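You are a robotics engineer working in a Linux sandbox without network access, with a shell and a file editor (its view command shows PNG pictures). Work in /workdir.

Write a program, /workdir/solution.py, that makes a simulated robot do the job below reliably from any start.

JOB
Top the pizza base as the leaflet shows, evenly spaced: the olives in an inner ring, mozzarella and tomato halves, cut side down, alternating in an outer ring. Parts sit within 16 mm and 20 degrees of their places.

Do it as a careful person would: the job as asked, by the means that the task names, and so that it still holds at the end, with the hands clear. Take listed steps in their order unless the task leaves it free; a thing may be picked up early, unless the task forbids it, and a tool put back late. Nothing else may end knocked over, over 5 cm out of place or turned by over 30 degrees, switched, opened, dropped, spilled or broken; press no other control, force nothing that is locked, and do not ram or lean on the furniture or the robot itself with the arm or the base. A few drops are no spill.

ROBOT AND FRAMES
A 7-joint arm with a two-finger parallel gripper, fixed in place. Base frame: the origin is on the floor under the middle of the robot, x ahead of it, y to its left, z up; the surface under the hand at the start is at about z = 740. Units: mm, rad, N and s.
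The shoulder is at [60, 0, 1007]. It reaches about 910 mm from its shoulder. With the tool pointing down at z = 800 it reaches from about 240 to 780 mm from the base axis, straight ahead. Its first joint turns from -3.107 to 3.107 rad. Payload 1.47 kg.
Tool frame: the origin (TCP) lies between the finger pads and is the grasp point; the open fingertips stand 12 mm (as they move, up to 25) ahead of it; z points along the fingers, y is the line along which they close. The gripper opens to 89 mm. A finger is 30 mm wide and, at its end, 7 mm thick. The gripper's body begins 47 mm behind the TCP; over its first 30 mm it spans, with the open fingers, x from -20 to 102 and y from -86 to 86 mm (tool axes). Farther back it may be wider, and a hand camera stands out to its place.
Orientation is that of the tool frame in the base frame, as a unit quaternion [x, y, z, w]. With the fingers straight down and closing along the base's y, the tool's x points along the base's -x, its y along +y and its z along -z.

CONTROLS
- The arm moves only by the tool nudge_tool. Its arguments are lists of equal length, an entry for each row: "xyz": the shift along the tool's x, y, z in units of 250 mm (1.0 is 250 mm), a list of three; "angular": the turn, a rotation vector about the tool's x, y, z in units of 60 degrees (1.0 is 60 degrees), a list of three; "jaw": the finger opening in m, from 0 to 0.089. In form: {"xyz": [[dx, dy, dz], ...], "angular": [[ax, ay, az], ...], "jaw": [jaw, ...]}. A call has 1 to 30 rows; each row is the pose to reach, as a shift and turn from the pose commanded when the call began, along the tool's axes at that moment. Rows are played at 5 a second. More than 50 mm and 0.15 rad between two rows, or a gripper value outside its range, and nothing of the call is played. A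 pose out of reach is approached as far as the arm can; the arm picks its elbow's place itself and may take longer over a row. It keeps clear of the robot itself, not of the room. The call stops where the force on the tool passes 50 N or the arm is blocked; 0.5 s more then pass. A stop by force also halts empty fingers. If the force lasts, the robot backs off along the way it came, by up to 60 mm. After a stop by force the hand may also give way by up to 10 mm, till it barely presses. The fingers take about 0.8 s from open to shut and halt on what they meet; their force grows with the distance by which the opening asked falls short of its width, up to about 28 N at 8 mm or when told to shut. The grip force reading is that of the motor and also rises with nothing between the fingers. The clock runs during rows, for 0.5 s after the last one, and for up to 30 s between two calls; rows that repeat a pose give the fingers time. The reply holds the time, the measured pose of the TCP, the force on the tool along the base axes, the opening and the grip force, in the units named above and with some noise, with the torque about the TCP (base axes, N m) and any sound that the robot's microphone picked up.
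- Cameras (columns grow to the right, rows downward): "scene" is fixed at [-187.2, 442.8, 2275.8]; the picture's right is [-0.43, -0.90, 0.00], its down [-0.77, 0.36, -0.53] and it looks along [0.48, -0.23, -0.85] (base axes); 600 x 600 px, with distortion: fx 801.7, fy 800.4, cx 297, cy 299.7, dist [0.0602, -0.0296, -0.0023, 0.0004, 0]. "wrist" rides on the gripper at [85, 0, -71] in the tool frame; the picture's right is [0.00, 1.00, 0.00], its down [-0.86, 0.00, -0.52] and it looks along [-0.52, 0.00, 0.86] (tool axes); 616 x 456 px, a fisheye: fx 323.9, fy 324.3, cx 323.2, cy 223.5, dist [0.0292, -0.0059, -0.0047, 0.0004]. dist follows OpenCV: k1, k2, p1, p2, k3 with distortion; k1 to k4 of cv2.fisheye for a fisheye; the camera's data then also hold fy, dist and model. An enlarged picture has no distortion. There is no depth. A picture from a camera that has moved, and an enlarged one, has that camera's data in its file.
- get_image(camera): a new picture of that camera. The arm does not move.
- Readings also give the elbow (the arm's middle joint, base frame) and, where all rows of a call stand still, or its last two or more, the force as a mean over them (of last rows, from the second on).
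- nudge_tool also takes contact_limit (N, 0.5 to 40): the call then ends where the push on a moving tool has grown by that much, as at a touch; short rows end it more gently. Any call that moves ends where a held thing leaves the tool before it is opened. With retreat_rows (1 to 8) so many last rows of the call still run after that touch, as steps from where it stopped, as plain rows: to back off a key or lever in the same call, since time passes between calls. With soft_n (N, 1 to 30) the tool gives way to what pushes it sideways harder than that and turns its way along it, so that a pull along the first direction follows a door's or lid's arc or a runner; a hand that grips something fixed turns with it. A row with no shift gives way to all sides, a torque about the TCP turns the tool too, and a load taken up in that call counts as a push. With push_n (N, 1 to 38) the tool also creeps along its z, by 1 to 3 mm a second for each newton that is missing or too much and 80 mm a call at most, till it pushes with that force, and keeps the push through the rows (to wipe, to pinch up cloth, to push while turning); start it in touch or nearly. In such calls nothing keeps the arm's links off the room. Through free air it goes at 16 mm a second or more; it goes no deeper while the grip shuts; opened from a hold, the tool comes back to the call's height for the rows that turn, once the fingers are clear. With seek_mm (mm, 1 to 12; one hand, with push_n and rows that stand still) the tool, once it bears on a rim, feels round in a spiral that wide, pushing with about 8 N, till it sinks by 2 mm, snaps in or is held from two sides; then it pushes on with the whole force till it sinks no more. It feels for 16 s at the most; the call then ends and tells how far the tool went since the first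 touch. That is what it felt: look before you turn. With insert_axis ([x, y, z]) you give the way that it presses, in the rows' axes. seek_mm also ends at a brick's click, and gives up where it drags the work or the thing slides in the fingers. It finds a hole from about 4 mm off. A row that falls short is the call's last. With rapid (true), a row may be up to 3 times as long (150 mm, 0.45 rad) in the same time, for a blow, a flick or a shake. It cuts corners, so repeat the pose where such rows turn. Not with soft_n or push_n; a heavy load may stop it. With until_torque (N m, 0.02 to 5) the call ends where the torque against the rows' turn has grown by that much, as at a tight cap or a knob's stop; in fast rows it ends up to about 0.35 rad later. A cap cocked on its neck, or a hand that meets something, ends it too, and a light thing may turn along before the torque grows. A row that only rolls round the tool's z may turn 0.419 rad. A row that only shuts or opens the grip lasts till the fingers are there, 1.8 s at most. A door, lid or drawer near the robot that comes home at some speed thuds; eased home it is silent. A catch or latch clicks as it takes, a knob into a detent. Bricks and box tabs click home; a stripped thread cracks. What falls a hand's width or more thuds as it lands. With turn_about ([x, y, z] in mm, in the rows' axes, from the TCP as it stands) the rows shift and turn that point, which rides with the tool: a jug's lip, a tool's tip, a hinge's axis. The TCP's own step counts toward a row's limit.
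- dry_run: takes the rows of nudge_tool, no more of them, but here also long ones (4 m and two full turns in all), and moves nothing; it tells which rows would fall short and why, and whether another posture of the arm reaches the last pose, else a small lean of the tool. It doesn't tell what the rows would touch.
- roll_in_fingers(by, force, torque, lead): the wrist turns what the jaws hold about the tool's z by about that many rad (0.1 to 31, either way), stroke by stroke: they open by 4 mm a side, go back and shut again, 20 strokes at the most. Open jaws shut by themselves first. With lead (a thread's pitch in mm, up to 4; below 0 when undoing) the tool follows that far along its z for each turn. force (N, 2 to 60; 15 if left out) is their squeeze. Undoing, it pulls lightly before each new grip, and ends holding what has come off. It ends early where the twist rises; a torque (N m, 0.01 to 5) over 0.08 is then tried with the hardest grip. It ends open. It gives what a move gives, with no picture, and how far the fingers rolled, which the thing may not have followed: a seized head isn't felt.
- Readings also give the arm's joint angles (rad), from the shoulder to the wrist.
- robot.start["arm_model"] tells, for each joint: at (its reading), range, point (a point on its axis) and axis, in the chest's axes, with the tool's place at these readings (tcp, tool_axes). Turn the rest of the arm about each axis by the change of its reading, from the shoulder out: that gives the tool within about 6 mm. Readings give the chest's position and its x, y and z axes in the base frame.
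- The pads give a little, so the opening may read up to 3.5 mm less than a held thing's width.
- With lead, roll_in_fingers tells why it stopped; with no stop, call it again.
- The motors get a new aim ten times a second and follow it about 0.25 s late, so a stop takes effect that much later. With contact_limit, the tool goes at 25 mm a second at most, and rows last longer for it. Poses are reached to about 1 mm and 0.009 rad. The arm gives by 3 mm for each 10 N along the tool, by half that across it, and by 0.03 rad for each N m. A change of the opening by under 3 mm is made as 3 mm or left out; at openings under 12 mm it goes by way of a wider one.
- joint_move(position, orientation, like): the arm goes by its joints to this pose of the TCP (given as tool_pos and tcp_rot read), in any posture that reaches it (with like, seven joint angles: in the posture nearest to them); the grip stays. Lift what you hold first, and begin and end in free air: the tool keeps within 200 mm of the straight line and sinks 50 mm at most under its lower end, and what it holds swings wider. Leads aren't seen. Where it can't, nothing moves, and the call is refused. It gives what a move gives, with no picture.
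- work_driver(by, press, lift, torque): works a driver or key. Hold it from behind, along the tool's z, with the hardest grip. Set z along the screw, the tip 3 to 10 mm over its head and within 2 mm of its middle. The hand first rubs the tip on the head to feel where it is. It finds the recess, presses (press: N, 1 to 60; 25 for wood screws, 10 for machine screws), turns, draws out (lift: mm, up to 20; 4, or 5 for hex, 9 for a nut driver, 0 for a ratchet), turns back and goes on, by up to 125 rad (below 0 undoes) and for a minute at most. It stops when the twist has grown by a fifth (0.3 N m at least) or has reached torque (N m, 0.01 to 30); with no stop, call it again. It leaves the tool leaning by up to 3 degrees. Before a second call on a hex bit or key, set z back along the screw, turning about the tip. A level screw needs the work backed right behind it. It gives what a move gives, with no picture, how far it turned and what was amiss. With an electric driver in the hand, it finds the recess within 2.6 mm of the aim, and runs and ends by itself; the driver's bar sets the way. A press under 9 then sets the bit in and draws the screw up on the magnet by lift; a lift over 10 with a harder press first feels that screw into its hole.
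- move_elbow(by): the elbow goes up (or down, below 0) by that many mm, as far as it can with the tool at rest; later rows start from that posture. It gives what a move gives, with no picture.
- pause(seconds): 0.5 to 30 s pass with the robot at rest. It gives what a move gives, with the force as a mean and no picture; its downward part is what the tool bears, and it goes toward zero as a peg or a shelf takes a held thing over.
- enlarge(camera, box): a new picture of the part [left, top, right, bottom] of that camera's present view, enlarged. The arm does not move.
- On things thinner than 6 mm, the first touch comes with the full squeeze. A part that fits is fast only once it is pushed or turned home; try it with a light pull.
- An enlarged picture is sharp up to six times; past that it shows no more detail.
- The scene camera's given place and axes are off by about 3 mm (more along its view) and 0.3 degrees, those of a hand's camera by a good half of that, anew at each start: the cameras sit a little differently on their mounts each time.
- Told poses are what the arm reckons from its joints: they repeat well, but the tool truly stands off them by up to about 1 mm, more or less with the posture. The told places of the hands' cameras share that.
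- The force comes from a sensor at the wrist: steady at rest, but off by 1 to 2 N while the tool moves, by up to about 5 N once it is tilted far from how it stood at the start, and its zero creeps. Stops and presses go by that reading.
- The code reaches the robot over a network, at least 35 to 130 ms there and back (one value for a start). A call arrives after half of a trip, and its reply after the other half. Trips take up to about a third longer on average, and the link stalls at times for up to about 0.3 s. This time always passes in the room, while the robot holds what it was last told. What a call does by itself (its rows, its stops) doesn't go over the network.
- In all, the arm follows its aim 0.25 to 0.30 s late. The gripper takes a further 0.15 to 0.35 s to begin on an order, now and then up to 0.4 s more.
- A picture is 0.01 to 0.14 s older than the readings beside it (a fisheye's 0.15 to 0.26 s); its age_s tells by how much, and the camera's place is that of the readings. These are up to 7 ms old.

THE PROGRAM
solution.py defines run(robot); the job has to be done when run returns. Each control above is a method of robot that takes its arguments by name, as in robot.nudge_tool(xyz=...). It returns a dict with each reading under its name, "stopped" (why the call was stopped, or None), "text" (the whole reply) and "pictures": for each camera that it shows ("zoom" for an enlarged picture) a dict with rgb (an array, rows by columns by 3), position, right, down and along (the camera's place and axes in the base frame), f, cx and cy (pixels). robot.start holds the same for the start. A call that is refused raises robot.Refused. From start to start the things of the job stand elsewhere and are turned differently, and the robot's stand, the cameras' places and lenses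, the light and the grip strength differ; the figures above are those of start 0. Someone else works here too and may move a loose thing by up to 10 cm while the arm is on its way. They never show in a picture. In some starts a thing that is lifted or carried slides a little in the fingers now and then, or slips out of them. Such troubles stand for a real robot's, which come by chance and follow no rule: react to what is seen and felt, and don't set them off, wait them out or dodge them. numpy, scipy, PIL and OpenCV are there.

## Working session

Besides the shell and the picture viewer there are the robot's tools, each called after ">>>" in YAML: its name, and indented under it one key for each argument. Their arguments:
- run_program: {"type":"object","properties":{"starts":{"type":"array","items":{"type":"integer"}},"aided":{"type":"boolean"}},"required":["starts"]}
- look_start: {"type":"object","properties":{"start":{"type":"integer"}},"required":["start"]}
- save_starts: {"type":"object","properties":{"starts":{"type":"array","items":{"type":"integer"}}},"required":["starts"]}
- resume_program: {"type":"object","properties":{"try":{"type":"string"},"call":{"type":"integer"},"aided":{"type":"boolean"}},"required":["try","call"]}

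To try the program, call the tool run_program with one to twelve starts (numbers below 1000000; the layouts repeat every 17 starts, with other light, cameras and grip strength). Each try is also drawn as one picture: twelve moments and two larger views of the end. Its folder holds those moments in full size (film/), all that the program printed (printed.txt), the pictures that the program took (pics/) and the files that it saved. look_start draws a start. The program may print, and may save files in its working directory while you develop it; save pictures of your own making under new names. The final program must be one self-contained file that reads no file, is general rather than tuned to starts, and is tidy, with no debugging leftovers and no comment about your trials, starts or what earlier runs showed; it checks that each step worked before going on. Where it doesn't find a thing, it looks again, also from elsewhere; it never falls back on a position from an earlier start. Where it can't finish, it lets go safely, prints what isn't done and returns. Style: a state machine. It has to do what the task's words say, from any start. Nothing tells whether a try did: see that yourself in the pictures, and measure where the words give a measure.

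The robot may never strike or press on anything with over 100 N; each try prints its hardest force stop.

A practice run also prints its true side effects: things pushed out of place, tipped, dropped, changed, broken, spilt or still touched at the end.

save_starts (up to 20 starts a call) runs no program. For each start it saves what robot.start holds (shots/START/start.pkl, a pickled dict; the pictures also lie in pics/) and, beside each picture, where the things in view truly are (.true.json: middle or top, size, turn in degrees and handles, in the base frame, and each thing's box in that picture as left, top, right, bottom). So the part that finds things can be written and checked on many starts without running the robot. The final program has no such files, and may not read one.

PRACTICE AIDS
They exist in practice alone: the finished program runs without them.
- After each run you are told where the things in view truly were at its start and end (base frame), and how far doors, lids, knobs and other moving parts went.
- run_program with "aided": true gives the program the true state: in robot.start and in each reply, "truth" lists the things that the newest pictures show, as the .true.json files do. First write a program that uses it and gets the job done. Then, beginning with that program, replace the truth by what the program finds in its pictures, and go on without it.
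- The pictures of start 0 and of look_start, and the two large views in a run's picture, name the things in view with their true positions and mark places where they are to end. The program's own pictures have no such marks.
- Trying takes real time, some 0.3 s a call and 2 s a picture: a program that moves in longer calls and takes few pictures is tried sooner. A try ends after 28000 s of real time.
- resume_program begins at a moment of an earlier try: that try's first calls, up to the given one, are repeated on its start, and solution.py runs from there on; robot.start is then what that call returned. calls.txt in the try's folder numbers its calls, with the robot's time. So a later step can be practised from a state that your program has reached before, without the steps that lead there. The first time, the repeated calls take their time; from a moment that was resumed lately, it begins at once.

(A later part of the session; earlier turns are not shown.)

>>> run_program:
  starts: [0,1,2,9]
  aided: true

```text
start 0: the program ran to its end; ended at 1361 s after 835 calls; force stops 0; side effects: topping tomato2 broken; picture: runs/011_start0/film.png
truly, at the start (base frame, mm): pizza base middle [646.0, 30.0, 764.0], turned 18.0 degrees; black olive middle [627.0, -189.0, 767.0], turned -90.0 degrees; black olive middle [623.0, -248.0, 767.0], turned -23.0 degrees; black olive middle [627.0, -309.0, 767.0], turned 44.0 degrees; black olive middle [683.0, -191.0, 767.0], turned 111.0 degrees; black olive middle [687.0, -252.0, 767.0], turned 178.0 degrees; black olive middle [684.0, -309.0, 767.0], turned -115.0 degrees; mozzarella ball middle [705.0, 370.0, 769.0], turned -90.0 degrees; mozzarella ball middle [701.0, 312.0, 769.0], turned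 -23.0 degrees; mozzarella ball middle [705.0, 251.0, 769.0], turned 44.0 degrees; mozzarella ball middle [761.0, 369.0, 769.0], turned 111.0 degrees; mozzarella ball middle [765.0, 308.0, 769.0], turned 178.0 degrees; mozzarella ball middle [761.0, 251.0, 769.0], turned -115.0 degrees; cherry tomato half middle [549.0, 370.0, 768.0], turned -90.0 degrees; cherry tomato half middle [481.0, 358.0, 756.0], turned 54.0 degrees; cherry tomato half middle [465.0, 268.0, 750.0], turned 161.0 degrees
truly, at the end (base frame, mm): pizza base middle [646.0, 30.0, 764.0], turned 18.0 degrees; black olive middle [637.0, -11.0, 774.0], turned -102.0 degrees; black olive middle [654.0, 73.0, 774.0], turned 78.0 degrees; black olive middle [687.0, 44.0, 774.0], turned 18.0 degrees; black olive middle [615.0, 59.0, 774.0], turned 138.0 degrees; black olive middle [608.0, 18.0, 774.0], turned -162.0 degrees; black olive middle [677.0, 3.0, 774.0], turned -42.0 degrees; mozzarella ball middle [705.0, 96.0, 776.0], turned -127.0 degrees; mozzarella ball middle [732.0, 13.0, 776.0], turned -11.0 degrees; mozzarella ball middle [673.0, -54.0, 776.0], turned -67.0 degrees; mozzarella ball middle [619.0, 114.0, 776.0], turned 109.0 degrees; mozzarella ball middle [560.0, 49.0, 776.0], turned 172.0 degrees; mozzarella ball middle [588.0, -34.0, 776.0], turned -125.0 degrees; cherry tomato half middle [580.0, 88.0, 775.0], turned -121.0 degrees; cherry tomato half middle [561.0, 4.0, 775.0], turned 145.0 degrees; cherry tomato half middle [729.0, 58.0, 775.0], turned -123.0 degrees
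0.2 psi 44 tilt 0 w 26.2 m 5 held [ 0.5  0.  16.3] stretch 284 -> [729.  58. 765.] psi 18 tilt 0 z 793.4
      #804 t=1311.3 rows 22 lim 3.0 z=777.2 F=[-0.2, -1.0, -0.3] jaw 36.2 gap 36.1 sq 0.0 
      #805 t=1312.6 rows 3 lim 3.0 z=769.6 F=[0.0, -0.6, -0.3] jaw 36.2 gap 36.1 sq 0.0 
      #806 t=1315.1 rows 22 lim 1.5 z=764.7 F=[-0.6, -0.9, 0.0] jaw 36.2 gap 36.1 sq 0.0 stopped in row 10: the force on the tool changed by as much as was asked; the commanded pose now lies on the r
      #808 t=1317.9 rows 3 lim None z=767.8 F=[-0.5, -0.7, -0.3] jaw 28.2 gap 28.0 sq 0.0 
      #809 t=1319.2 rows 3 lim None z=767.8 F=[-0.6, -0.8, -0.3] jaw 25.0 gap 25.2 sq 7.9 
      #810 t=1320.9 rows 3 lim None z=767.8 F=[-0.5, -0.9, -0.3] jaw 29.2 gap 28.8 sq 0.1 
      #811 t=1322.2 rows 3 lim None z=767.8 F=[-0.6, -0.8, -0.4] jaw 26.0 gap 26.0 sq 0.1 
      #812 t=1323.5 rows 3 lim None z=767.8 F=[-0.5, -0.9, -0.4] jaw 29.2 gap 28.8 sq 0.1 
      #813 t=1324.9 rows 3 lim None z=767.8 F=[-0.5, -1.0, -0.4] jaw 25.0 gap 24.9 sq 0.0 
      #814 t=1326.2 rows 3 lim None z=767.8 F=[-0.5, -0.9, -0.4] jaw 28.2 gap 28.0 sq 0.0 
      #815 t=1327.5 rows 3 lim None z=767.8 F=[-0.5, -0.9, -0.5] jaw 24.0 gap 24.4 sq 1.3 
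      #816 t=1328.8 rows 3 lim None z=767.8 F=[-0.5, -0.8, -0.4] jaw 27.2 gap 27.2 sq 0.1 
      #817 t=1330.0 rows 3 lim None z=767.8 F=[-0.5, -0.9, -0.4] jaw 23.4 gap 24.4 sq 1.7 
      #818 t=1331.3 rows 3 lim None z=767.8 F=[-0.5, -1.0, -0.4] jaw 26.6 gap 26.9 sq 0.1 
      #819 t=1332.8 rows 3 lim None z=767.8 F=[-0.6, -0.9, -0.4] jaw 22.8 gap 24.1 sq 2.5 
    errs [0.3] sq 2.2 q [-2.386, -0.059, 2.365, 2.642, 0.098, 0.461, -0.873]
[carry] #820 t=1334 real=1373 
    errs [0.3] sq 2.7 q [-2.693, -0.939, 2.525, 1.166, 0.524, 1.189, -0.476]
[put_down] #822 t=1338 real=1377 
      #823 t=1340.9 rows 11 lim 3.0 z=802.4 F=[-0.4, -0.7, -0.7] jaw 22.8 gap 24.1 sq 2.7 
      #824 t=1344.7 rows 21 lim 1.5 z=792.3 F=[-0.9, -0.5, -0.5] jaw 22.8 gap 24.1 sq 2.5 stopped in row 16: the force on the tool changed by as much as was asked; the commanded pose now lies on the r
      #825 t=1346.2 rows 3 lim None z=792.3 F=[-0.6, -0.6, -0.8] jaw 31.2 gap 30.8 sq 0.2 
[inspect] #826 t=1348 real=1388 tomato half [729.  58. 775.]
    fit tomato half [728.9  57.8 776.4] sc 0.65 lean 4 yaw 0 foot 765.6 err [-0.1 -0.2  1.4] tilt 0 yaw -123.0
[review] #832 t=1354 real=1396 
    pizza (array([646. ,  30.8, 765. ]), 18) placed 18 loose []
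[finish] #834 t=1357 real=1401 
The pizza is topped.

start 1: the program ran to its end; ended at 2160 s after 1190 calls; force stops 0; side effects: none; picture: runs/011_start1/film.png
truly, at the start (base frame, mm): pizza base middle [605.0, -20.0, 764.0], turned -90.0 degrees; black olive middle [577.0, -239.0, 767.0], turned -90.0 degrees; black olive middle [573.0, -298.0, 767.0], turned -23.0 degrees; black olive middle [577.0, -359.0, 767.0], turned 44.0 degrees; black olive middle [633.0, -241.0, 767.0], turned 111.0 degrees; black olive middle [637.0, -302.0, 767.0], turned 178.0 degrees; black olive middle [634.0, -359.0, 767.0], turned -115.0 degrees; mozzarella ball middle [655.0, 320.0, 769.0], turned -90.0 degrees; mozzarella ball middle [651.0, 262.0, 769.0], turned -23.0 degrees; mozzarella ball middle [655.0, 201.0, 769.0], turned 44.0 degrees; mozzarella ball middle [711.0, 319.0, 769.0], turned 111.0 degrees; mozzarella ball middle [715.0, 258.0, 769.0], turned 178.0 degrees; mozzarella ball middle [711.0, 201.0, 769.0], turned -115.0 degrees; cherry tomato half middle [411.0, 262.0, 751.0], turned -87.0 degrees; cherry tomato half middle [493.0, 298.0, 768.0], turned -11.0 degrees; cherry tomato half middle [499.0, 201.0, 768.0], turned 44.0 degrees
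truly, at the end (base frame, mm): pizza base middle [605.0, -20.0, 764.0], turned -90.0 degrees; black olive middle [607.0, 25.0, 774.0], turned 90.0 degrees; black olive middle [607.0, -59.0, 774.0], turned -89.0 degrees; black olive middle [643.0, 3.0, 774.0], turned 30.0 degrees; black olive middle [571.0, 3.0, 774.0], turned 150.0 degrees; black olive middle [569.0, -40.0, 774.0], turned -150.0 degrees; black olive middle [646.0, -40.0, 774.0], turned -30.0 degrees; mozzarella ball middle [517.0, -18.0, 776.0], turned 180.0 degrees; mozzarella ball middle [651.0, -94.0, 776.0], turned -62.0 degrees; mozzarella ball middle [562.0, -94.0, 776.0], turned 65.0 degrees; mozzarella ball middle [563.0, 58.0, 776.0], turned 117.0 degrees; mozzarella ball middle [693.0, -18.0, 776.0], turned -178.0 degrees; mozzarella ball middle [650.0, 56.0, 776.0], turned -117.0 degrees; cherry tomato half middle [685.0, -62.0, 775.0], turned 163.0 degrees; cherry tomato half middle [531.0, 26.0, 775.0], turned -40.0 degrees; cherry tomato half middle [683.0, 26.0, 775.0], turned -6.0 degrees
 #1148 t=2084 real=2232 
    pizza (array([600., -20., 765.]), 0) placed 17 loose [('t', 335, 1, 76)]
[review] #1153 t=2088 real=2247 
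    pizza (array([607.6, -17.5, 765. ]), -90) placed 17 loose [('t', 335, 1, 76)]
[inspect] #1155 t=2098 real=2253 tomato half [336.   2. 768.]
    fit tomato half [346.9  -8.5 752.7] sc 0.72 lean 4 yaw -3 foot 741.8 err [-1.1  0.5  2.7] tilt 0 yaw 177.0
[pick] #1162 t=2107 real=2264 
    plan 4.4 grip 0.1 psi -17 tilt 0 w 26.2 m 5 held [ 0.2  0.  16.8] stretch 211 -> [684. -61. 765.] psi -30 tilt 0 z 792.6
      #1165 t=2117.7 rows 22 lim 3.0 z=778.2 F=[-0.2, -0.3, -0.4] jaw 36.2 gap 36.3 sq 0.1 
      #1166 t=2119.0 rows 3 lim 3.0 z=772.1 F=[-0.3, -0.5, -0.3] jaw 36.2 gap 36.3 sq 0.0 
      #1167 t=2122.0 rows 22 lim 1.5 z=764.9 F=[-0.2, -0.5, 0.2] jaw 36.2 gap 36.3 sq 0.0 stopped in row 12: the force on the tool changed by as much as was asked; the commanded pose now lies on the r
      #1169 t=2124.8 rows 3 lim None z=766.6 F=[-0.2, -0.6, -0.4] jaw 28.2 gap 28.5 sq 0.0 
      #1170 t=2126.1 rows 3 lim None z=766.6 F=[-0.1, -0.6, -0.4] jaw 25.0 gap 25.7 sq 0.0 
      #1171 t=2127.3 rows 3 lim None z=766.6 F=[-0.1, -0.5, -0.5] jaw 28.2 gap 28.5 sq 0.1 
      #1172 t=2129.6 rows 3 lim None z=766.7 F=[-0.1, -0.6, -0.4] jaw 24.0 gap 28.9 sq 1.3 stopped in row 3: the held thing left the tool; the commanded pose is now the measured one
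      #1173 t=2131.4 rows 3 lim None z=766.7 F=[-0.2, -0.5, -0.4] jaw 27.2 gap 27.7 sq 0.0 
      #1174 t=2133.1 rows 3 lim None z=766.7 F=[-0.1, -0.6, -0.4] jaw 23.4 gap 25.0 sq 2.2 
    errs [-2.1] sq 1.5 q [-0.314, -0.183, 0.321, 2.892, 0.133, 0.431, 0.171]
[carry] #1175 t=2135 real=2284 
    errs [-2.1] sq 2.4 q [-0.253, 0.675, 0.199, 1.494, -0.147, 0.983, 0.51]
[put_down] #1177 t=2138 real=2290 
      #1178 t=2141.3 rows 11 lim 3.0 z=801.4 F=[-0.1, -0.2, -0.6] jaw 23.4 gap 25.0 sq 2.3 
      #1179 t=2145.0 rows 20 lim 1.5 z=791.6 F=[-0.4, -0.1, -0.4] jaw 23.4 gap 25.0 sq 2.4 stopped in row 16: the force on the tool changed by as much as was asked; the commanded pose now lies on the r
      #1180 t=2146.7 rows 3 lim None z=791.6 F=[-0.3, -0.2, -0.4] jaw 31.2 gap 31.6 sq 0.1 
[inspect] #1181 t=2148 real=2302 tomato half [684. -61. 775.]
    fit tomato half [686.8 -60.6 778. ] sc 0.67 lean 12 yaw 0 foot 765.6 err [1.8 1.4 3. ] tilt 0 yaw 163.0
[review] #1187 t=2155 real=2311 
    pizza (array([607.2, -18.5, 765. ]), -90) placed 18 loose []
[finish] #1189 t=2157 real=2316 
The pizza is topped.

start 2: the program ran to its end; ended at 683 s after 393 calls; force stops 0; side effects: none; picture: runs/011_start2/film.png
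truly, at the start (base frame, mm): pizza base middle [605.0, -70.0, 764.0], turned -90.0 degrees; black olive middle [577.0, -289.0, 767.0], turned -90.0 degrees; black olive middle [573.0, -348.0, 767.0], turned -23.0 degrees; black olive middle [577.0, -409.0, 767.0], turned 44.0 degrees; black olive middle [633.0, -291.0, 767.0], turned 111.0 degrees; black olive middle [637.0, -352.0, 767.0], turned 178.0 degrees; black olive middle [634.0, -409.0, 767.0], turned -115.0 degrees; mozzarella ball middle [655.0, 270.0, 769.0], turned -90.0 degrees; mozzarella ball middle [651.0, 212.0, 769.0], turned -23.0 degrees; mozzarella ball middle [655.0, 151.0, 769.0], turned 44.0 degrees; mozzarella ball middle [711.0, 269.0, 769.0], turned 111.0 degrees; mozzarella ball middle [715.0, 208.0, 769.0], turned 178.0 degrees; mozzarella ball middle [711.0, 151.0, 769.0], turned -115.0 degrees; cherry tomato half middle [504.0, 209.0, 768.0], turned 101.0 degrees; cherry tomato half middle [431.0, 229.0, 756.0], turned 24.0 degrees; cherry tomato half middle [411.0, 145.0, 750.0], turned -133.0 degrees
truly, at the end (base frame, mm): pizza base middle [605.0, -70.0, 764.0], turned -90.0 degrees; black olive middle [568.0, -47.0, 774.0], turned 150.0 degrees; black olive middle [643.0, -49.0, 774.0], turned 30.0 degrees; black olive middle [605.0, -109.0, 774.0], turned -90.0 degrees; black olive middle [605.0, -28.0, 774.0], turned 90.0 degrees; black olive middle [568.0, -90.0, 774.0], turned -150.0 degrees; black olive middle [643.0, -90.0, 774.0], turned -30.0 degrees; mozzarella ball middle [655.0, 270.0, 769.0], turned -90.0 degrees; mozzarella ball middle [651.0, 212.0, 769.0], turned -23.0 degrees; mozzarella ball middle [655.0, 151.0, 769.0], turned 44.0 degrees; mozzarella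 ball middle [711.0, 269.0, 769.0], turned 111.0 degrees; mozzarella ball middle [715.0, 208.0, 769.0], turned 178.0 degrees; mozzarella ball middle [711.0, 151.0, 769.0], turned -115.0 degrees; cherry tomato half middle [504.0, 209.0, 768.0], turned 101.0 degrees; cherry tomato half middle [430.0, 229.0, 756.0], turned 24.0 degrees; cherry tomato half middle [411.0, 145.0, 750.0], turned -133.0 degrees
 ('o', 598, 173, 46), ('o', 598, 226, 45), ('o', 598, 267, 44), ('o', 598, 245, 42), ('o', 598, 196, 42), ('o', 598, 152, 40)]
[review] #355 t=600 real=707 
    pizza (array([605.4, -68.2, 765. ]), -90) placed 6 loose [('t', 548, 266, 91), ('t', 552, 206, 89), ('t', 497, 206, 88), ('t', 548, 148, 87), ('m', 705, 267, 70), ('m', 649, 268, 69), ('m', 708, 206, 68), ('m', 705, 148, 64), ('m', 649, 149, 64), ('t', 424, 224, 59), ('m', 645, 210, 53), ('o', 598, 173, 46), ('o', 598, 226, 45), ('o', 598, 267, 44), ('o', 598, 245, 42), ('o', 598, 196, 42), ('o', 598, 152, 40)]
[inspect] #357 t=610 real=713 tomato half [548. 266. 768.]
    fit tomato half [555.3 270.9 762.8] sc 0.87 lean 5 yaw 1 foot 751.8 
[pick] #364 t=620 real=724 
    plan 3.5 grip 0.4 psi 2 tilt 0 w 26.3 m 5 held [ 0.2  0.1 16.5] stretch 489 -> [ 682. -112.  765.] psi -30 tilt 0 z 792.5
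      #367 t=628.9 rows 19 lim 3.0 z=786.0 F=[-0.5, -0.3, 0.3] jaw 36.3 gap 36.0 sq 0.1 
      #368 t=631.0 rows 22 lim 1.5 z=782.2 F=[-0.4, -0.3, 0.3] jaw 36.3 gap 36.0 sq 0.1 stopped in row 7: the force on the tool changed by as much as was asked; the commanded pose now lies on the ro
      #370 t=633.6 rows 3 lim None z=784.4 F=[-0.3, -0.6, -0.3] jaw 28.3 gap 28.0 sq 0.1 
      #371 t=634.9 rows 3 lim None z=784.4 F=[-0.4, -0.6, 0.1] jaw 25.1 gap 25.5 sq 1.3 
      #372 t=636.1 rows 3 lim None z=784.4 F=[-0.5, -0.7, 0.0] jaw 28.3 gap 28.5 sq 0.0 
      #373 t=637.5 rows 3 lim None z=784.5 F=[-0.5, -0.6, 0.1] jaw 24.5 gap 25.5 sq 1.6 
      #374 t=638.8 rows 3 lim None z=784.4 F=[-0.4, -0.3, -0.3] jaw 27.7 gap 28.5 sq 0.0 
      #375 t=640.4 rows 3 lim None z=784.5 F=[-0.3, -0.2, 0.1] jaw 23.9 gap 25.2 sq 3.4 
    errs [5.3] sq 3.8 q [0.499, 0.531, 0.002, 1.841, -0.002, 0.77, 0.48]
[carry] #376 t=642 real=744 
carry: the pizza has moved
[recover] #378 t=647 real=750 
      #380 t=654.6 rows 14 lim 3.0 z=793.9 F=[-0.5, -0.3, -0.3] jaw 23.9 gap 25.2 sq 3.4 
      #381 t=658.2 rows 21 lim 1.5 z=784.2 F=[-0.4, -0.3, -0.2] jaw 23.9 gap 25.2 sq 3.2 stopped in row 15: the force on the tool changed by as much as was asked; the commanded pose now lies on the r
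      #382 t=659.8 rows 3 lim None z=784.2 F=[-0.3, -0.3, -0.3] jaw 31.3 gap 31.2 sq 0.1 
[survey] #385 t=666 real=768 
    pizza (array([600., -68., 765.]), 0) placed 6 loose []
[review] #390 t=669 real=783 
    pizza (array([605.5, -68.7, 765. ]), -90) placed 6 loose []
[finish] #392 t=680 real=789 
Not done: 6 x mozzarella ball, 6 x tomato half not in place.

start 9: the program ran to its end; ended at 1046 s after 653 calls; force stops 0; side effects: none; picture: runs/011_start9/film.png
truly, at the start (base frame, mm): pizza base middle [605.0, -70.0, 764.0], turned -90.0 degrees; black olive middle [577.0, -289.0, 767.0], turned -90.0 degrees; black olive middle [573.0, -348.0, 767.0], turned -23.0 degrees; black olive middle [577.0, -409.0, 767.0], turned 44.0 degrees; black olive middle [633.0, -291.0, 767.0], turned 111.0 degrees; black olive middle [637.0, -352.0, 767.0], turned 178.0 degrees; black olive middle [634.0, -409.0, 767.0], turned -115.0 degrees; mozzarella ball middle [655.0, 270.0, 769.0], turned -90.0 degrees; mozzarella ball middle [651.0, 212.0, 769.0], turned -23.0 degrees; mozzarella ball middle [655.0, 151.0, 769.0], turned 44.0 degrees; mozzarella ball middle [711.0, 269.0, 769.0], turned 111.0 degrees; mozzarella ball middle [715.0, 208.0, 769.0], turned 178.0 degrees; mozzarella ball middle [711.0, 151.0, 769.0], turned -115.0 degrees; cherry tomato half middle [493.0, 204.0, 768.0], turned -71.0 degrees; cherry tomato half middle [420.0, 264.0, 752.0], turned 80.0 degrees; cherry tomato half middle [430.0, 169.0, 756.0], turned 96.0 degrees
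truly, at the end (base frame, mm): pizza base middle [609.0, -70.0, 764.0], turned -89.0 degrees; black olive middle [609.0, -26.0, 774.0], turned 91.0 degrees; black olive middle [610.0, -112.0, 774.0], turned -89.0 degrees; black olive middle [645.0, -49.0, 774.0], turned 31.0 degrees; black olive middle [573.0, -50.0, 774.0], turned 151.0 degrees; black olive middle [573.0, -92.0, 774.0], turned -149.0 degrees; black olive middle [647.0, -91.0, 774.0], turned -28.0 degrees; mozzarella ball middle [698.0, -69.0, 776.0], turned -176.0 degrees; mozzarella ball middle [565.0, 5.0, 776.0], turned -59.0 degrees; mozzarella ball middle [567.0, -147.0, 776.0], turned 65.0 degrees; mozzarella ball middle [651.0, 6.0, 776.0], turned 64.0 degrees; mozzarella ball middle [653.0, -148.0, 776.0], turned 116.0 degrees; mozzarella ball middle [522.0, -72.0, 776.0], turned -168.0 degrees; cherry tomato half middle [535.0, -117.0, 775.0], turned -116.0 degrees; cherry tomato half middle [532.0, -27.0, 775.0], turned 32.0 degrees; cherry tomato half middle [684.0, -114.0, 775.0], turned 149.0 degrees
=968.6 rows 3 lim None z=766.8 F=[-0.3, 0.6, 0.5] jaw 25.0 gap 25.5 sq 1.3 
      #593 t=969.9 rows 3 lim None z=766.8 F=[0.0, 0.5, 0.6] jaw 28.2 gap 28.9 sq 0.2 
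      #594 t=971.5 rows 3 lim None z=766.8 F=[-0.1, 0.4, 0.7] jaw 24.4 gap 25.5 sq 2.5 
    errs [1.4] sq 1.7 q [-0.731, -0.202, 0.846, 2.85, 0.351, 0.45, -0.218]
[carry] #595 t=973 real=1027 
    errs [1.4] sq 1.8 q [-0.576, 0.761, 0.538, 1.449, -0.414, 1.044, 0.572]
[put_down] #597 t=977 real=1033 
      #598 t=979.6 rows 11 lim 3.0 z=801.8 F=[-0.3, 0.4, 0.8] jaw 24.4 gap 25.5 sq 2.0 
      #599 t=983.4 rows 21 lim 1.5 z=791.5 F=[-0.3, 0.3, 0.9] jaw 24.4 gap 25.5 sq 2.5 stopped in row 16: the force on the tool changed by as much as was asked; the commanded pose now lies on the r
      #600 t=984.8 rows 3 lim None z=791.5 F=[-0.2, 0.3, 0.4] jaw 31.2 gap 31.3 sq 0.0 
[inspect] #601 t=986 real=1047 tomato half [ 682. -115.  775.]
    fit tomato half [ 683.7 -115.6  775.5] sc 0.83 lean 4 yaw 2 foot 764.6 err [-0.3 -1.6  0.5] tilt 0 yaw 149.0
[review] #607 t=992 real=1056 
    pizza (array([610.7, -71.5, 765. ]), -89) placed 11 loose [('m', 699, -69, 78), ('m', 568, -147, 78), ('t', 536, -116, 74), ('o', 647, -49, 62), ('o', 611, -113, 60), ('o', 575, -48, 57), ('o', 651, -91, 48)]
[inspect] #609 t=995 real=1060 mozzarella ball [700. -70. 775.]
    fit mozzarella ball [698.2 -69.8 778.1] sc 0.85 lean 0 yaw 0 foot 767.1 err [ 0.2 -0.8  2.1] tilt 0 yaw -176.0
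[inspect] #615 t=1003 real=1069 olive [647. -50. 775.]
    fit olive [645.1 -49.6 775.8] sc 0.78 lean 0 yaw 31 foot 766.3 err [ 0.1 -0.6  1.8] tilt 0 yaw 31.0
[inspect] #621 t=1009 real=1077 olive [651. -91. 775.]
    fit olive [647.2 -91.6 776.1] sc 0.81 lean 2 yaw -27 foot 766.6 err [ 0.2 -0.6  2.1] tilt 0 yaw -28.0
[inspect] #627 t=1016 real=1086 olive [ 612. -114.  775.]
    fit olive [ 610.5 -112.3  776. ] sc 0.60 lean 6 yaw -90 foot 766.1 err [ 0.5 -0.3  2. ] tilt 0 yaw -89.0
[inspect] #633 t=1022 real=1095 mozzarella ball [ 568. -148.  775.]
    fit mozzarella ball [ 567.6 -146.8  777.8] sc 0.77 lean 0 yaw 66 foot 766.8 err [0.6 0.2 1.8] tilt 0 yaw 65.0
[inspect] #639 t=1029 real=1104 olive [576. -49. 775.]
    fit olive [573.7 -50.3 775.9] sc 0.81 lean 1 yaw 152 foot 766.3 err [ 0.7 -0.3  1.9] tilt 0 yaw 151.0
[inspect] #645 t=1035 real=1112 tomato half [ 536. -117.  775.]
    fit tomato half [ 534.7 -117.3  775.1] sc 0.85 lean 1 yaw -3 foot 764.9 err [-0.3 -0.3  0.1] tilt 0 yaw -116.0
[finish] #651 t=1042 real=1120 
The pizza is topped.
```

```bash
cd /workdir; ls; ls runs; wc -l src/*; cat src/10_model.py src/20_vision.py
```

```text
my
pics
runs
shots
solution.py
src
start0
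002_start1
003_start2
004_start2
005_start2
006_start2
007_start0
007_start13
007_start5
007_start9
008_start2
009_start2
010_start3
011_start0
011_start1
011_start2
011_start9
  124 src/10_model.py
  259 src/20_vision.py
  145 src/30_scene.py
  182 src/40_arm.py
  163 src/50_plan.py
  313 src/60_job.py
 1186 total
"""Top a pizza base as its leaflet shows: olives, then mozzarella, then tomato halves.

Lengths are in mm and angles in rad, in the robot's base frame unless said otherwise.
"""
from dataclasses import dataclass, field
from itertools import product
from typing import NamedTuple

import cv2
import numpy as np
from scipy import ndimage
from scipy.spatial.transform import Rotation

DEG = np.pi / 180
UP = np.array([0.0, 0.0, 1.0])
COUNTER_Z = 740.0
BOARD_Z = COUNTER_Z + 14
SAUCE_Z = COUNTER_Z + 25
FOOD_Z = COUNTER_Z + 28           # about where the middle of a topping lies
TOP_Z = COUNTER_Z + 48            # nothing on the board is higher


def unit(v):
    return v / np.linalg.norm(v, axis=-1, keepdims=True)


def wrap(angle):
    return (angle + np.pi) % (2 * np.pi) - np.pi


def level(angle):
    """Horizontal unit vector(s) with this heading."""
    return np.stack([np.cos(angle), np.sin(angle), np.zeros_like(angle)], -1)


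def heading(v):
    return float(np.arctan2(v[1], v[0]))


def turn(rotvec):
    return Rotation.from_rotvec(rotvec).as_matrix()


def apart(a, b):
    """Distance as seen from above."""
    return float(np.hypot(a[0] - b[0], a[1] - b[1]))


def at_height(pos, z):
    return np.array([pos[0], pos[1], z])


# ---------------------------------------------------------------- the recipe

@dataclass(eq=False)
class Kind:
    """One sort of topping. Its body is a profile of (z, radius) turned about its own z."""
    name: str
    profile: tuple
    ring: float                   # radius of its ring on the leaflet
    phase: float                  # angle of its first place, from the leaflet's right
    radius: float                 # of its outline, roughly
    waist: float                  # z at which it is best gripped
    tilts: tuple                  # angles of its z from upright that are worth trying, in degrees
    face: tuple = None            # (z, radius) of a visible flat: the cut or the pit hole
    oval: float = 0.0             # by this share it is longer along its ring than across
    lies: bool = False            # its axis is level when it sits right
    points: np.ndarray = field(init=False)

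    def __post_init__(self):
        angles = np.arange(32) * np.pi / 16
        around = level(angles) * (1 - self.oval * np.cos(2 * angles - 36 * DEG))[:, None]
        self.points = np.vstack([around * r + UP * z for z, r in self.profile])

    def lean(self, axis):
        """How far it is tipped from sitting right when its z points along axis."""
        rise = np.clip(axis[2], -1, 1)
        return abs(np.arcsin(rise)) if self.lies else np.arccos(rise)


OLIVE = Kind("olive", ((-12.5, 3.6), (-8.7, 7.1), (-2.6, 9.5), (4.2, 9.5), (9.8, 7.7), (12.5, 5.4)),
             ring=42.0, phase=0.0, radius=11.0, waist=0.5, tilts=(0, 60, 90, 120, 180), face=(12.5, 3.3), lies=True)
MOZZARELLA = Kind("mozzarella ball", ((-11, 8.6), (-8.5, 12.2), (-5, 13.9), (-2, 14.4), (1, 14.2), (4, 13.1),
                                      (7, 10.9), (9.5, 7.3), (11, 3)),
                  ring=88.0, phase=30 * DEG, radius=14.2, waist=-1.5, tilts=(0,), oval=0.028)
TOMATO = Kind("tomato half", ((-10, 12.5), (-5.4, 13.1), (-0.6, 13), (5.1, 11.1), (9, 7.2), (10, 2.7)),
              ring=88.0, phase=0.0, radius=13.0, waist=-2.5, tilts=tuple(range(0, 181, 20)), face=(-10, 12.5))
STEPS = (OLIVE, MOZZARELLA, TOMATO)
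PER_RING = 6

SAUCE_RADIUS = 114.5
PAN_RADIUS = 150.0
# The sauce's wavy rim shows how the base is turned: (waves per turn, amplitude, phase in degrees).
SAUCE_WAVES = ((3, 0.47, -122), (5, 0.64, 0), (7, 0.32, -43), (8, 0.27, -98), (10, 0.15, -148),
               (12, 0.15, -22), (13, 0.4, 116), (17, 0.16, 2), (18, 0.16, -65))


@dataclass(eq=False)
class Part:
    """A topping that has been seen; axes is None until it has been looked at closely."""
    kind: Kind
    pos: np.ndarray
    score: float = 1.0
    axes: np.ndarray = None

    @property
    def body(self):
        return self.pos + self.kind.points @ self.axes.T

    @property
    def foot(self):
        return self.body[:, 2].min()

    @property
    def lean(self):
        return self.kind.lean(self.axes[:, 2])

    @property
    def yaw(self):
        """Heading of the side that faces outward on the leaflet."""
        return heading(self.axes[:, 2 if self.kind.lies else 0])

    def matches(self, other, within):
        return self.kind is other.kind and apart(self.pos, other.pos) < within


# ---------------------------------------------------------------- pictures

def project(picture, points):
    """Pixels at which a camera sees points."""
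    axes = np.array([picture["right"], picture["down"], picture["along"]])
    v = (points - picture["position"]) @ axes.T
    off = np.hypot(v[..., 0], v[..., 1]) + 1e-9
    if picture.get("model") == "fisheye":
        theta = np.arctan2(off, v[..., 2])
        scale = theta * np.polyval([*picture["dist"][3::-1], 1], theta ** 2) / off
        x, y = v[..., 0] * scale, v[..., 1] * scale
    else:
        depth = np.maximum(v[..., 2], 1.0)
        x, y = v[..., 0] / depth, v[..., 1] / depth
        if picture.get("model"):
            k1, k2, p1, p2, k3 = picture["dist"]
            r2 = np.minimum(x * x + y * y, 1.0)
            scale = np.polyval([k3, k2, k1, 1], r2)
            x, y = (x * scale + 2 * p1 * x * y + p2 * (r2 + 2 * x * x),
                    y * scale + 2 * p2 * x * y + p1 * (r2 + 2 * y * y))
    return np.stack([picture["cx"] + picture["f"] * x, picture["cy"] + picture.get("fy", picture["f"]) * y], -1)


def sample(picture, grid, pitch):
    """Colours at a grid of points that lie pitch mm apart, and which of them are in the picture."""
    pixels = project(picture, grid).astype(np.float32)
    rgb = picture["rgb"].astype(np.float32)
    step = pitch * picture["f"] / np.linalg.norm(grid.mean((0, 1)) - picture["position"])
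    if step > 1.2:
        rgb = cv2.GaussianBlur(rgb, (0, 0), 0.4 * step)
    inside = np.all((pixels >= 0) & (pixels <= np.array(rgb.shape[1::-1]) - 1), -1)
    return cv2.remap(rgb, pixels, None, cv2.INTER_LINEAR, borderMode=cv2.BORDER_REPLICATE), inside


def blur(image, sigma):
    return cv2.GaussianBlur(image, (0, 0), sigma)


def ramp(value, low, high):
    return np.clip((value - low) / (high - low), 0, 1)


def tints(rgb):
    """Redness over green and yellowness over blue, free of brightness."""
    r, g, b = np.moveaxis(np.log(rgb + 6), -1, 0)
    return r - g, g - b


def edge_field(rgb, sigma):
    """Sharp edges as (cos, sin) of twice their normal's angle; faint and strong ones weigh alike."""
    bright = 100 * np.log(rgb + 12)
    band = blur(bright, sigma) - blur(bright, 3.5 * sigma)
    gx, gy = cv2.Scharr(band, -1, 1, 0) / 32, cv2.Scharr(band, -1, 0, 1) / 32
    xx, yy, xy = (blur((a * b).sum(-1), sigma) for a, b in ((gx, gx), (gy, gy), (gx, gy)))
    energy = xx + yy
    peak = ndimage.maximum_filter(energy, 2 * round(4 * sigma) + 1)
    return np.stack([xx - yy, 2 * xy]) / (peak + 3 * np.median(energy) + 0.02)


class Patch:
    """A picture redrawn as if its camera were aimed at a point, at so many pixels per mm there."""

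    def __init__(self, picture, centre, half, scale):
        self.eye, self.scale, self.mid = picture["position"], scale, round(half * scale)
        self.range = np.linalg.norm(centre - self.eye)
        along = unit(centre - self.eye)
        right = unit(np.cross(picture["down"], along))
        self.axes = np.array([right, np.cross(along, right), along])
        steps = np.arange(-self.mid, self.mid + 1) / scale
        grid = centre + steps[None, :, None] * self.axes[0] + steps[:, None, None] * self.axes[1]
        self.rgb, self.valid = sample(picture, grid, 1 / scale)

    def pixels(self, points):
        v = (points - self.eye) @ self.axes.T
        return self.mid + self.scale * self.range * v[..., :2] / v[..., 2:]

    def ray(self, pixel):
        return unit(np.append((np.asarray(pixel) - self.mid) / self.scale, self.range) @ self.axes)

    def hit(self, pixel, z):
        ray = self.ray(pixel)
        return self.eye + ray * (z - self.eye[2]) / ray[2]


# ---------------------------------------------------------------- spotting toppings

CLEAR_SIGHTING = 0.4              # likeness that suggests a topping where none is known
FAINT_SIGHTING = 0.18             # likeness that confirms one where it is expected


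def colour_match(kind, rgb, white):
    """How well each pixel's colour suits a kind, from 0 to 1."""
    red, yellow = tints(rgb)
    light = rgb.mean(-1) / white
    if kind is TOMATO:
        return ramp(yellow, 0.25, 0.5) * ramp(red, -0.1, 0.0) * ramp(red - 0.6 * yellow, 0.2, 0.05)
    if kind is OLIVE:
        return ramp(light, 0.55, 0.4) * ramp(red, -0.15, -0.03) * ramp(red, 0.65, 0.45) * ramp(yellow, 0.35, 0.2)
    return ramp(light, 0.35, 0.55) * ramp(abs(red - 0.04), 0.22, 0.14) * ramp(abs(yellow - 0.08), 0.3, 0.2)


def outline_response(edges, long, short, angle):
    """For each pixel, how much of an ellipse about it is drawn by edges; one-sided arcs count little."""
    size = int(long + 6)
    y, x = np.mgrid[-size:size + 1, -size:size + 1]
    w = (x + 1j * y) * np.exp(-1j * angle)
    off = (np.hypot(w.real / long, w.imag / short) - 1) * short
    normal = np.angle(w.real / long ** 2 + 1j * w.imag / short ** 2) + angle
    ring = np.exp(-0.5 * (off / (0.11 * short)) ** 2) / (2.2 * np.pi * (long + short))
    whole, sideways, lengthways = (
        sum(cv2.filter2D(edges[i], -1, (weight * wave(2 * normal)).astype(np.float32))
            for i, wave in enumerate((np.cos, np.sin)))
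        for weight in (ring, ring * np.cos(normal), ring * np.sin(normal)))
    return (whole - np.hypot(sideways, lengthways)) * 14 / short


def likeness(kind, patch, edges):
    """For each pixel of a patch, how much it looks like the middle of a topping of this kind."""
    r = kind.radius * patch.scale
    white = max(np.percentile(patch.rgb.mean(-1), 95), 140)
    colour = ramp(blur(colour_match(kind, patch.rgb, white).astype(np.float32), 0.35 * r), 0.3, 0.75) * patch.valid
    if colour.max() < 0.2:
        return 0 * colour
    if kind.lies:
        outlines = [(1.1 * r, 0.87 * r, angle) for angle in np.arange(6) * np.pi / 6]
    else:
        outlines = [(k * r, k * r, 0) for k in (0.92, 1.04)]
    return colour * np.max([outline_response(edges, *outline) for outline in outlines], 0)


def spot_parts(picture, centre, half, least=CLEAR_SIGHTING):
    """Everything within half of a point that may be a topping, best first."""
    count = int(np.ceil(half / (0.3 * np.linalg.norm(centre - picture["position"]))))
    size = half / count
    found = []
    for dx, dy in product(np.linspace(size - half, half - size, count), repeat=2):
        middle = centre + (dx, dy, 0)
        patch = Patch(picture, middle, 1.42 * size + 22, 1.5)
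        edges = edge_field(patch.rgb, 1.2)
        for kind in STEPS:
            like = likeness(kind, patch, edges)
            for row, col in np.argwhere((like > least) & (like == ndimage.maximum_filter(like, 15))):
                pos = patch.hit((col, row), centre[2])
                if abs(pos - middle).max() < size + 2:
                    found.append(Part(kind, pos, float(like[row, col])))
    return thin_out(found)


def thin_out(parts):
    """Of sightings that overlap, keep the best."""
    kept = []
    for part in sorted(parts, key=lambda p: -p.score):
        if all(apart(part.pos, other.pos) > 16 for other in kept):
            kept.append(part)
    return kept


# ---------------------------------------------------------------- fitting a topping's pose

def along_loop(loop, count):
    """Evenly spaced points on a closed polygon, with the direction of the side that each is on."""
    sides = np.roll(loop, -1, 0) - loop
    ends = np.concatenate([[0], np.cumsum(np.hypot(*sides.T))])
    at = (np.arange(count) + 0.5) / count * ends[-1]
    side = np.searchsorted(ends, at) - 1
    points = loop[side] + sides[side] * ((at - ends[side]) / np.diff(ends)[side])[:, None]
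    return points, np.arctan2(sides[side, 1], sides[side, 0])


class CloseUp(Patch):
    """An enlarged view of one topping, against which poses can be scored."""
    SCALE, PLAY = 6, 18           # pixels per mm; pixels by which an outline may be slid

    def __init__(self, picture, centre):
        super().__init__(picture, centre, 22, self.SCALE)
        edges = edge_field(self.rgb, 1.3)
        self.fields = {}
        for sigma in (3.0, 1.2):
            soft = np.stack([blur(plane, sigma) for plane in edges]) * np.hypot(sigma, 1.4) / 1.4
            self.fields[sigma] = np.lib.stride_tricks.sliding_window_view(soft, (2 * self.PLAY + 1,) * 2, (1, 2))

    def support(self, points, direction, sigma):
        """Summed edge evidence for outline points, for every slide of the outline."""
        windows = self.fields[sigma]
        col, row = np.clip(np.round(points).astype(int) - self.PLAY, 0, windows.shape[1] - 1).T
        return -np.tensordot([np.cos(2 * direction), np.sin(2 * direction)], windows[:, row, col], 2)

    def match(self, kind, pos, axes, sigma):
        """Score of a pose, and the ray on which the topping's middle then lies."""
        hull = cv2.convexHull(self.pixels(pos + kind.points @ axes.T).astype(np.float32))[:, 0]
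        total = self.support(*along_loop(hull, 64), sigma)
        if kind.face:
            z, r = kind.face
            if z * axes[:, 2] @ unit(self.eye - pos) > 0.2 * abs(z):
                rim = self.pixels(pos + (level(np.arange(24) * np.pi / 12) * r + UP * z) @ axes.T)
                points, direction = along_loop(rim, round(3.5 * r))
                inner = np.array([cv2.pointPolygonTest(hull, tuple(p), True) > self.scale for p in points])
                total = total + self.support(points[inner], direction[inner], sigma) - 0.3 * inner.sum()
        row, col = np.unravel_index(total.argmax(), total.shape)
        return total[row, col] / 64, self.ray(self.pixels(pos) + (col - self.PLAY, row - self.PLAY))


def meet(eyes, rays, near):
    """The point closest to some rays (and, where they leave it open, to near), and their largest miss."""
    across = [np.eye(3) - np.outer(ray, ray) for ray in rays]
    point = np.linalg.solve(sum(across) + 1e-4 * np.eye(3), sum(m @ e for m, e in zip(across, eyes)) + 1e-4 * near)
    return point, max(np.linalg.norm(m @ (point - e)) for m, e in zip(across, eyes))


def trial_axes(kind):
    """Orientations spread over the ways that a topping can lie."""
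    for tilt in np.multiply(kind.tilts, DEG):
        for swing in np.linspace(0, 2 * np.pi, max(1, round(20 * np.sin(tilt))), endpoint=False):
            for spin in range(0, 180, 20) if kind.oval else (0,):
                yield turn(level(swing) * tilt) @ turn(UP * spin * DEG)


def fit_part(kind, pictures, guess):
    """Position and orientation of the topping near guess, from enlargements taken at several places."""
    eyes = [picture["position"] for picture in pictures]
    rays = []
    for picture in pictures:
        patch = Patch(picture, guess, 32, 2)
        like = likeness(kind, patch, edge_field(patch.rgb, 1.2))[32:-32, 32:-32]
        rays.append(patch.ray(np.add(np.unravel_index(like.argmax(), like.shape)[::-1], 32)))
    pos, miss = meet(eyes, rays, guess)
    if miss > 6 or np.linalg.norm(pos - guess) > 35:
        return None
    views = [CloseUp(picture, pos) for picture in pictures]
    free_axes = np.eye(3)[2:] if kind.oval else np.eye(3)[:2]

    def rate(at, frame, sigma):
        scores, rays = zip(*(view.match(kind, at, frame, sigma) for view in views))
        return np.mean(scores), frame, rays

    def refine(start):
        at = meet(eyes, start[2], pos)[0]
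        best = start
        for step, sigma in ((10, 3.0), (6, 1.2), (3, 1.2)):
            changes = [turn(sign * step * DEG * axis) for axis in free_axes for sign in (1, -1)]
            changes += [np.eye(3) * (1 + sign * step / 500) for sign in (1, -1)]
            best = rate(at, best[1], sigma)
            for _ in range(8):
                other = max((rate(at, best[1] @ change, sigma) for change in changes), key=lambda r: r[0])
                if other[0] <= best[0] or abs(np.linalg.norm(other[1][0]) - 1.01) > 0.07:
                    break
                best = other
            at = meet(eyes, best[2], at)[0]
        return best

    starts = []
    for trial in sorted((rate(pos, 1.015 * axes, 3.0) for axes in trial_axes(kind)), key=lambda r: -r[0]):
        if len(starts) < 5 and all(unit(trial[1][:, 2]) @ unit(other[1][:, 2]) < np.cos(35 * DEG) for other in starts):
            starts.append(trial)
    score, frame, rays = max(map(refine, starts), key=lambda r: r[0])
    pos, miss = meet(eyes, rays, pos)
    return Part(kind, pos, float(score), unit(frame)) if miss < 4 and score > 0.45 else None
```

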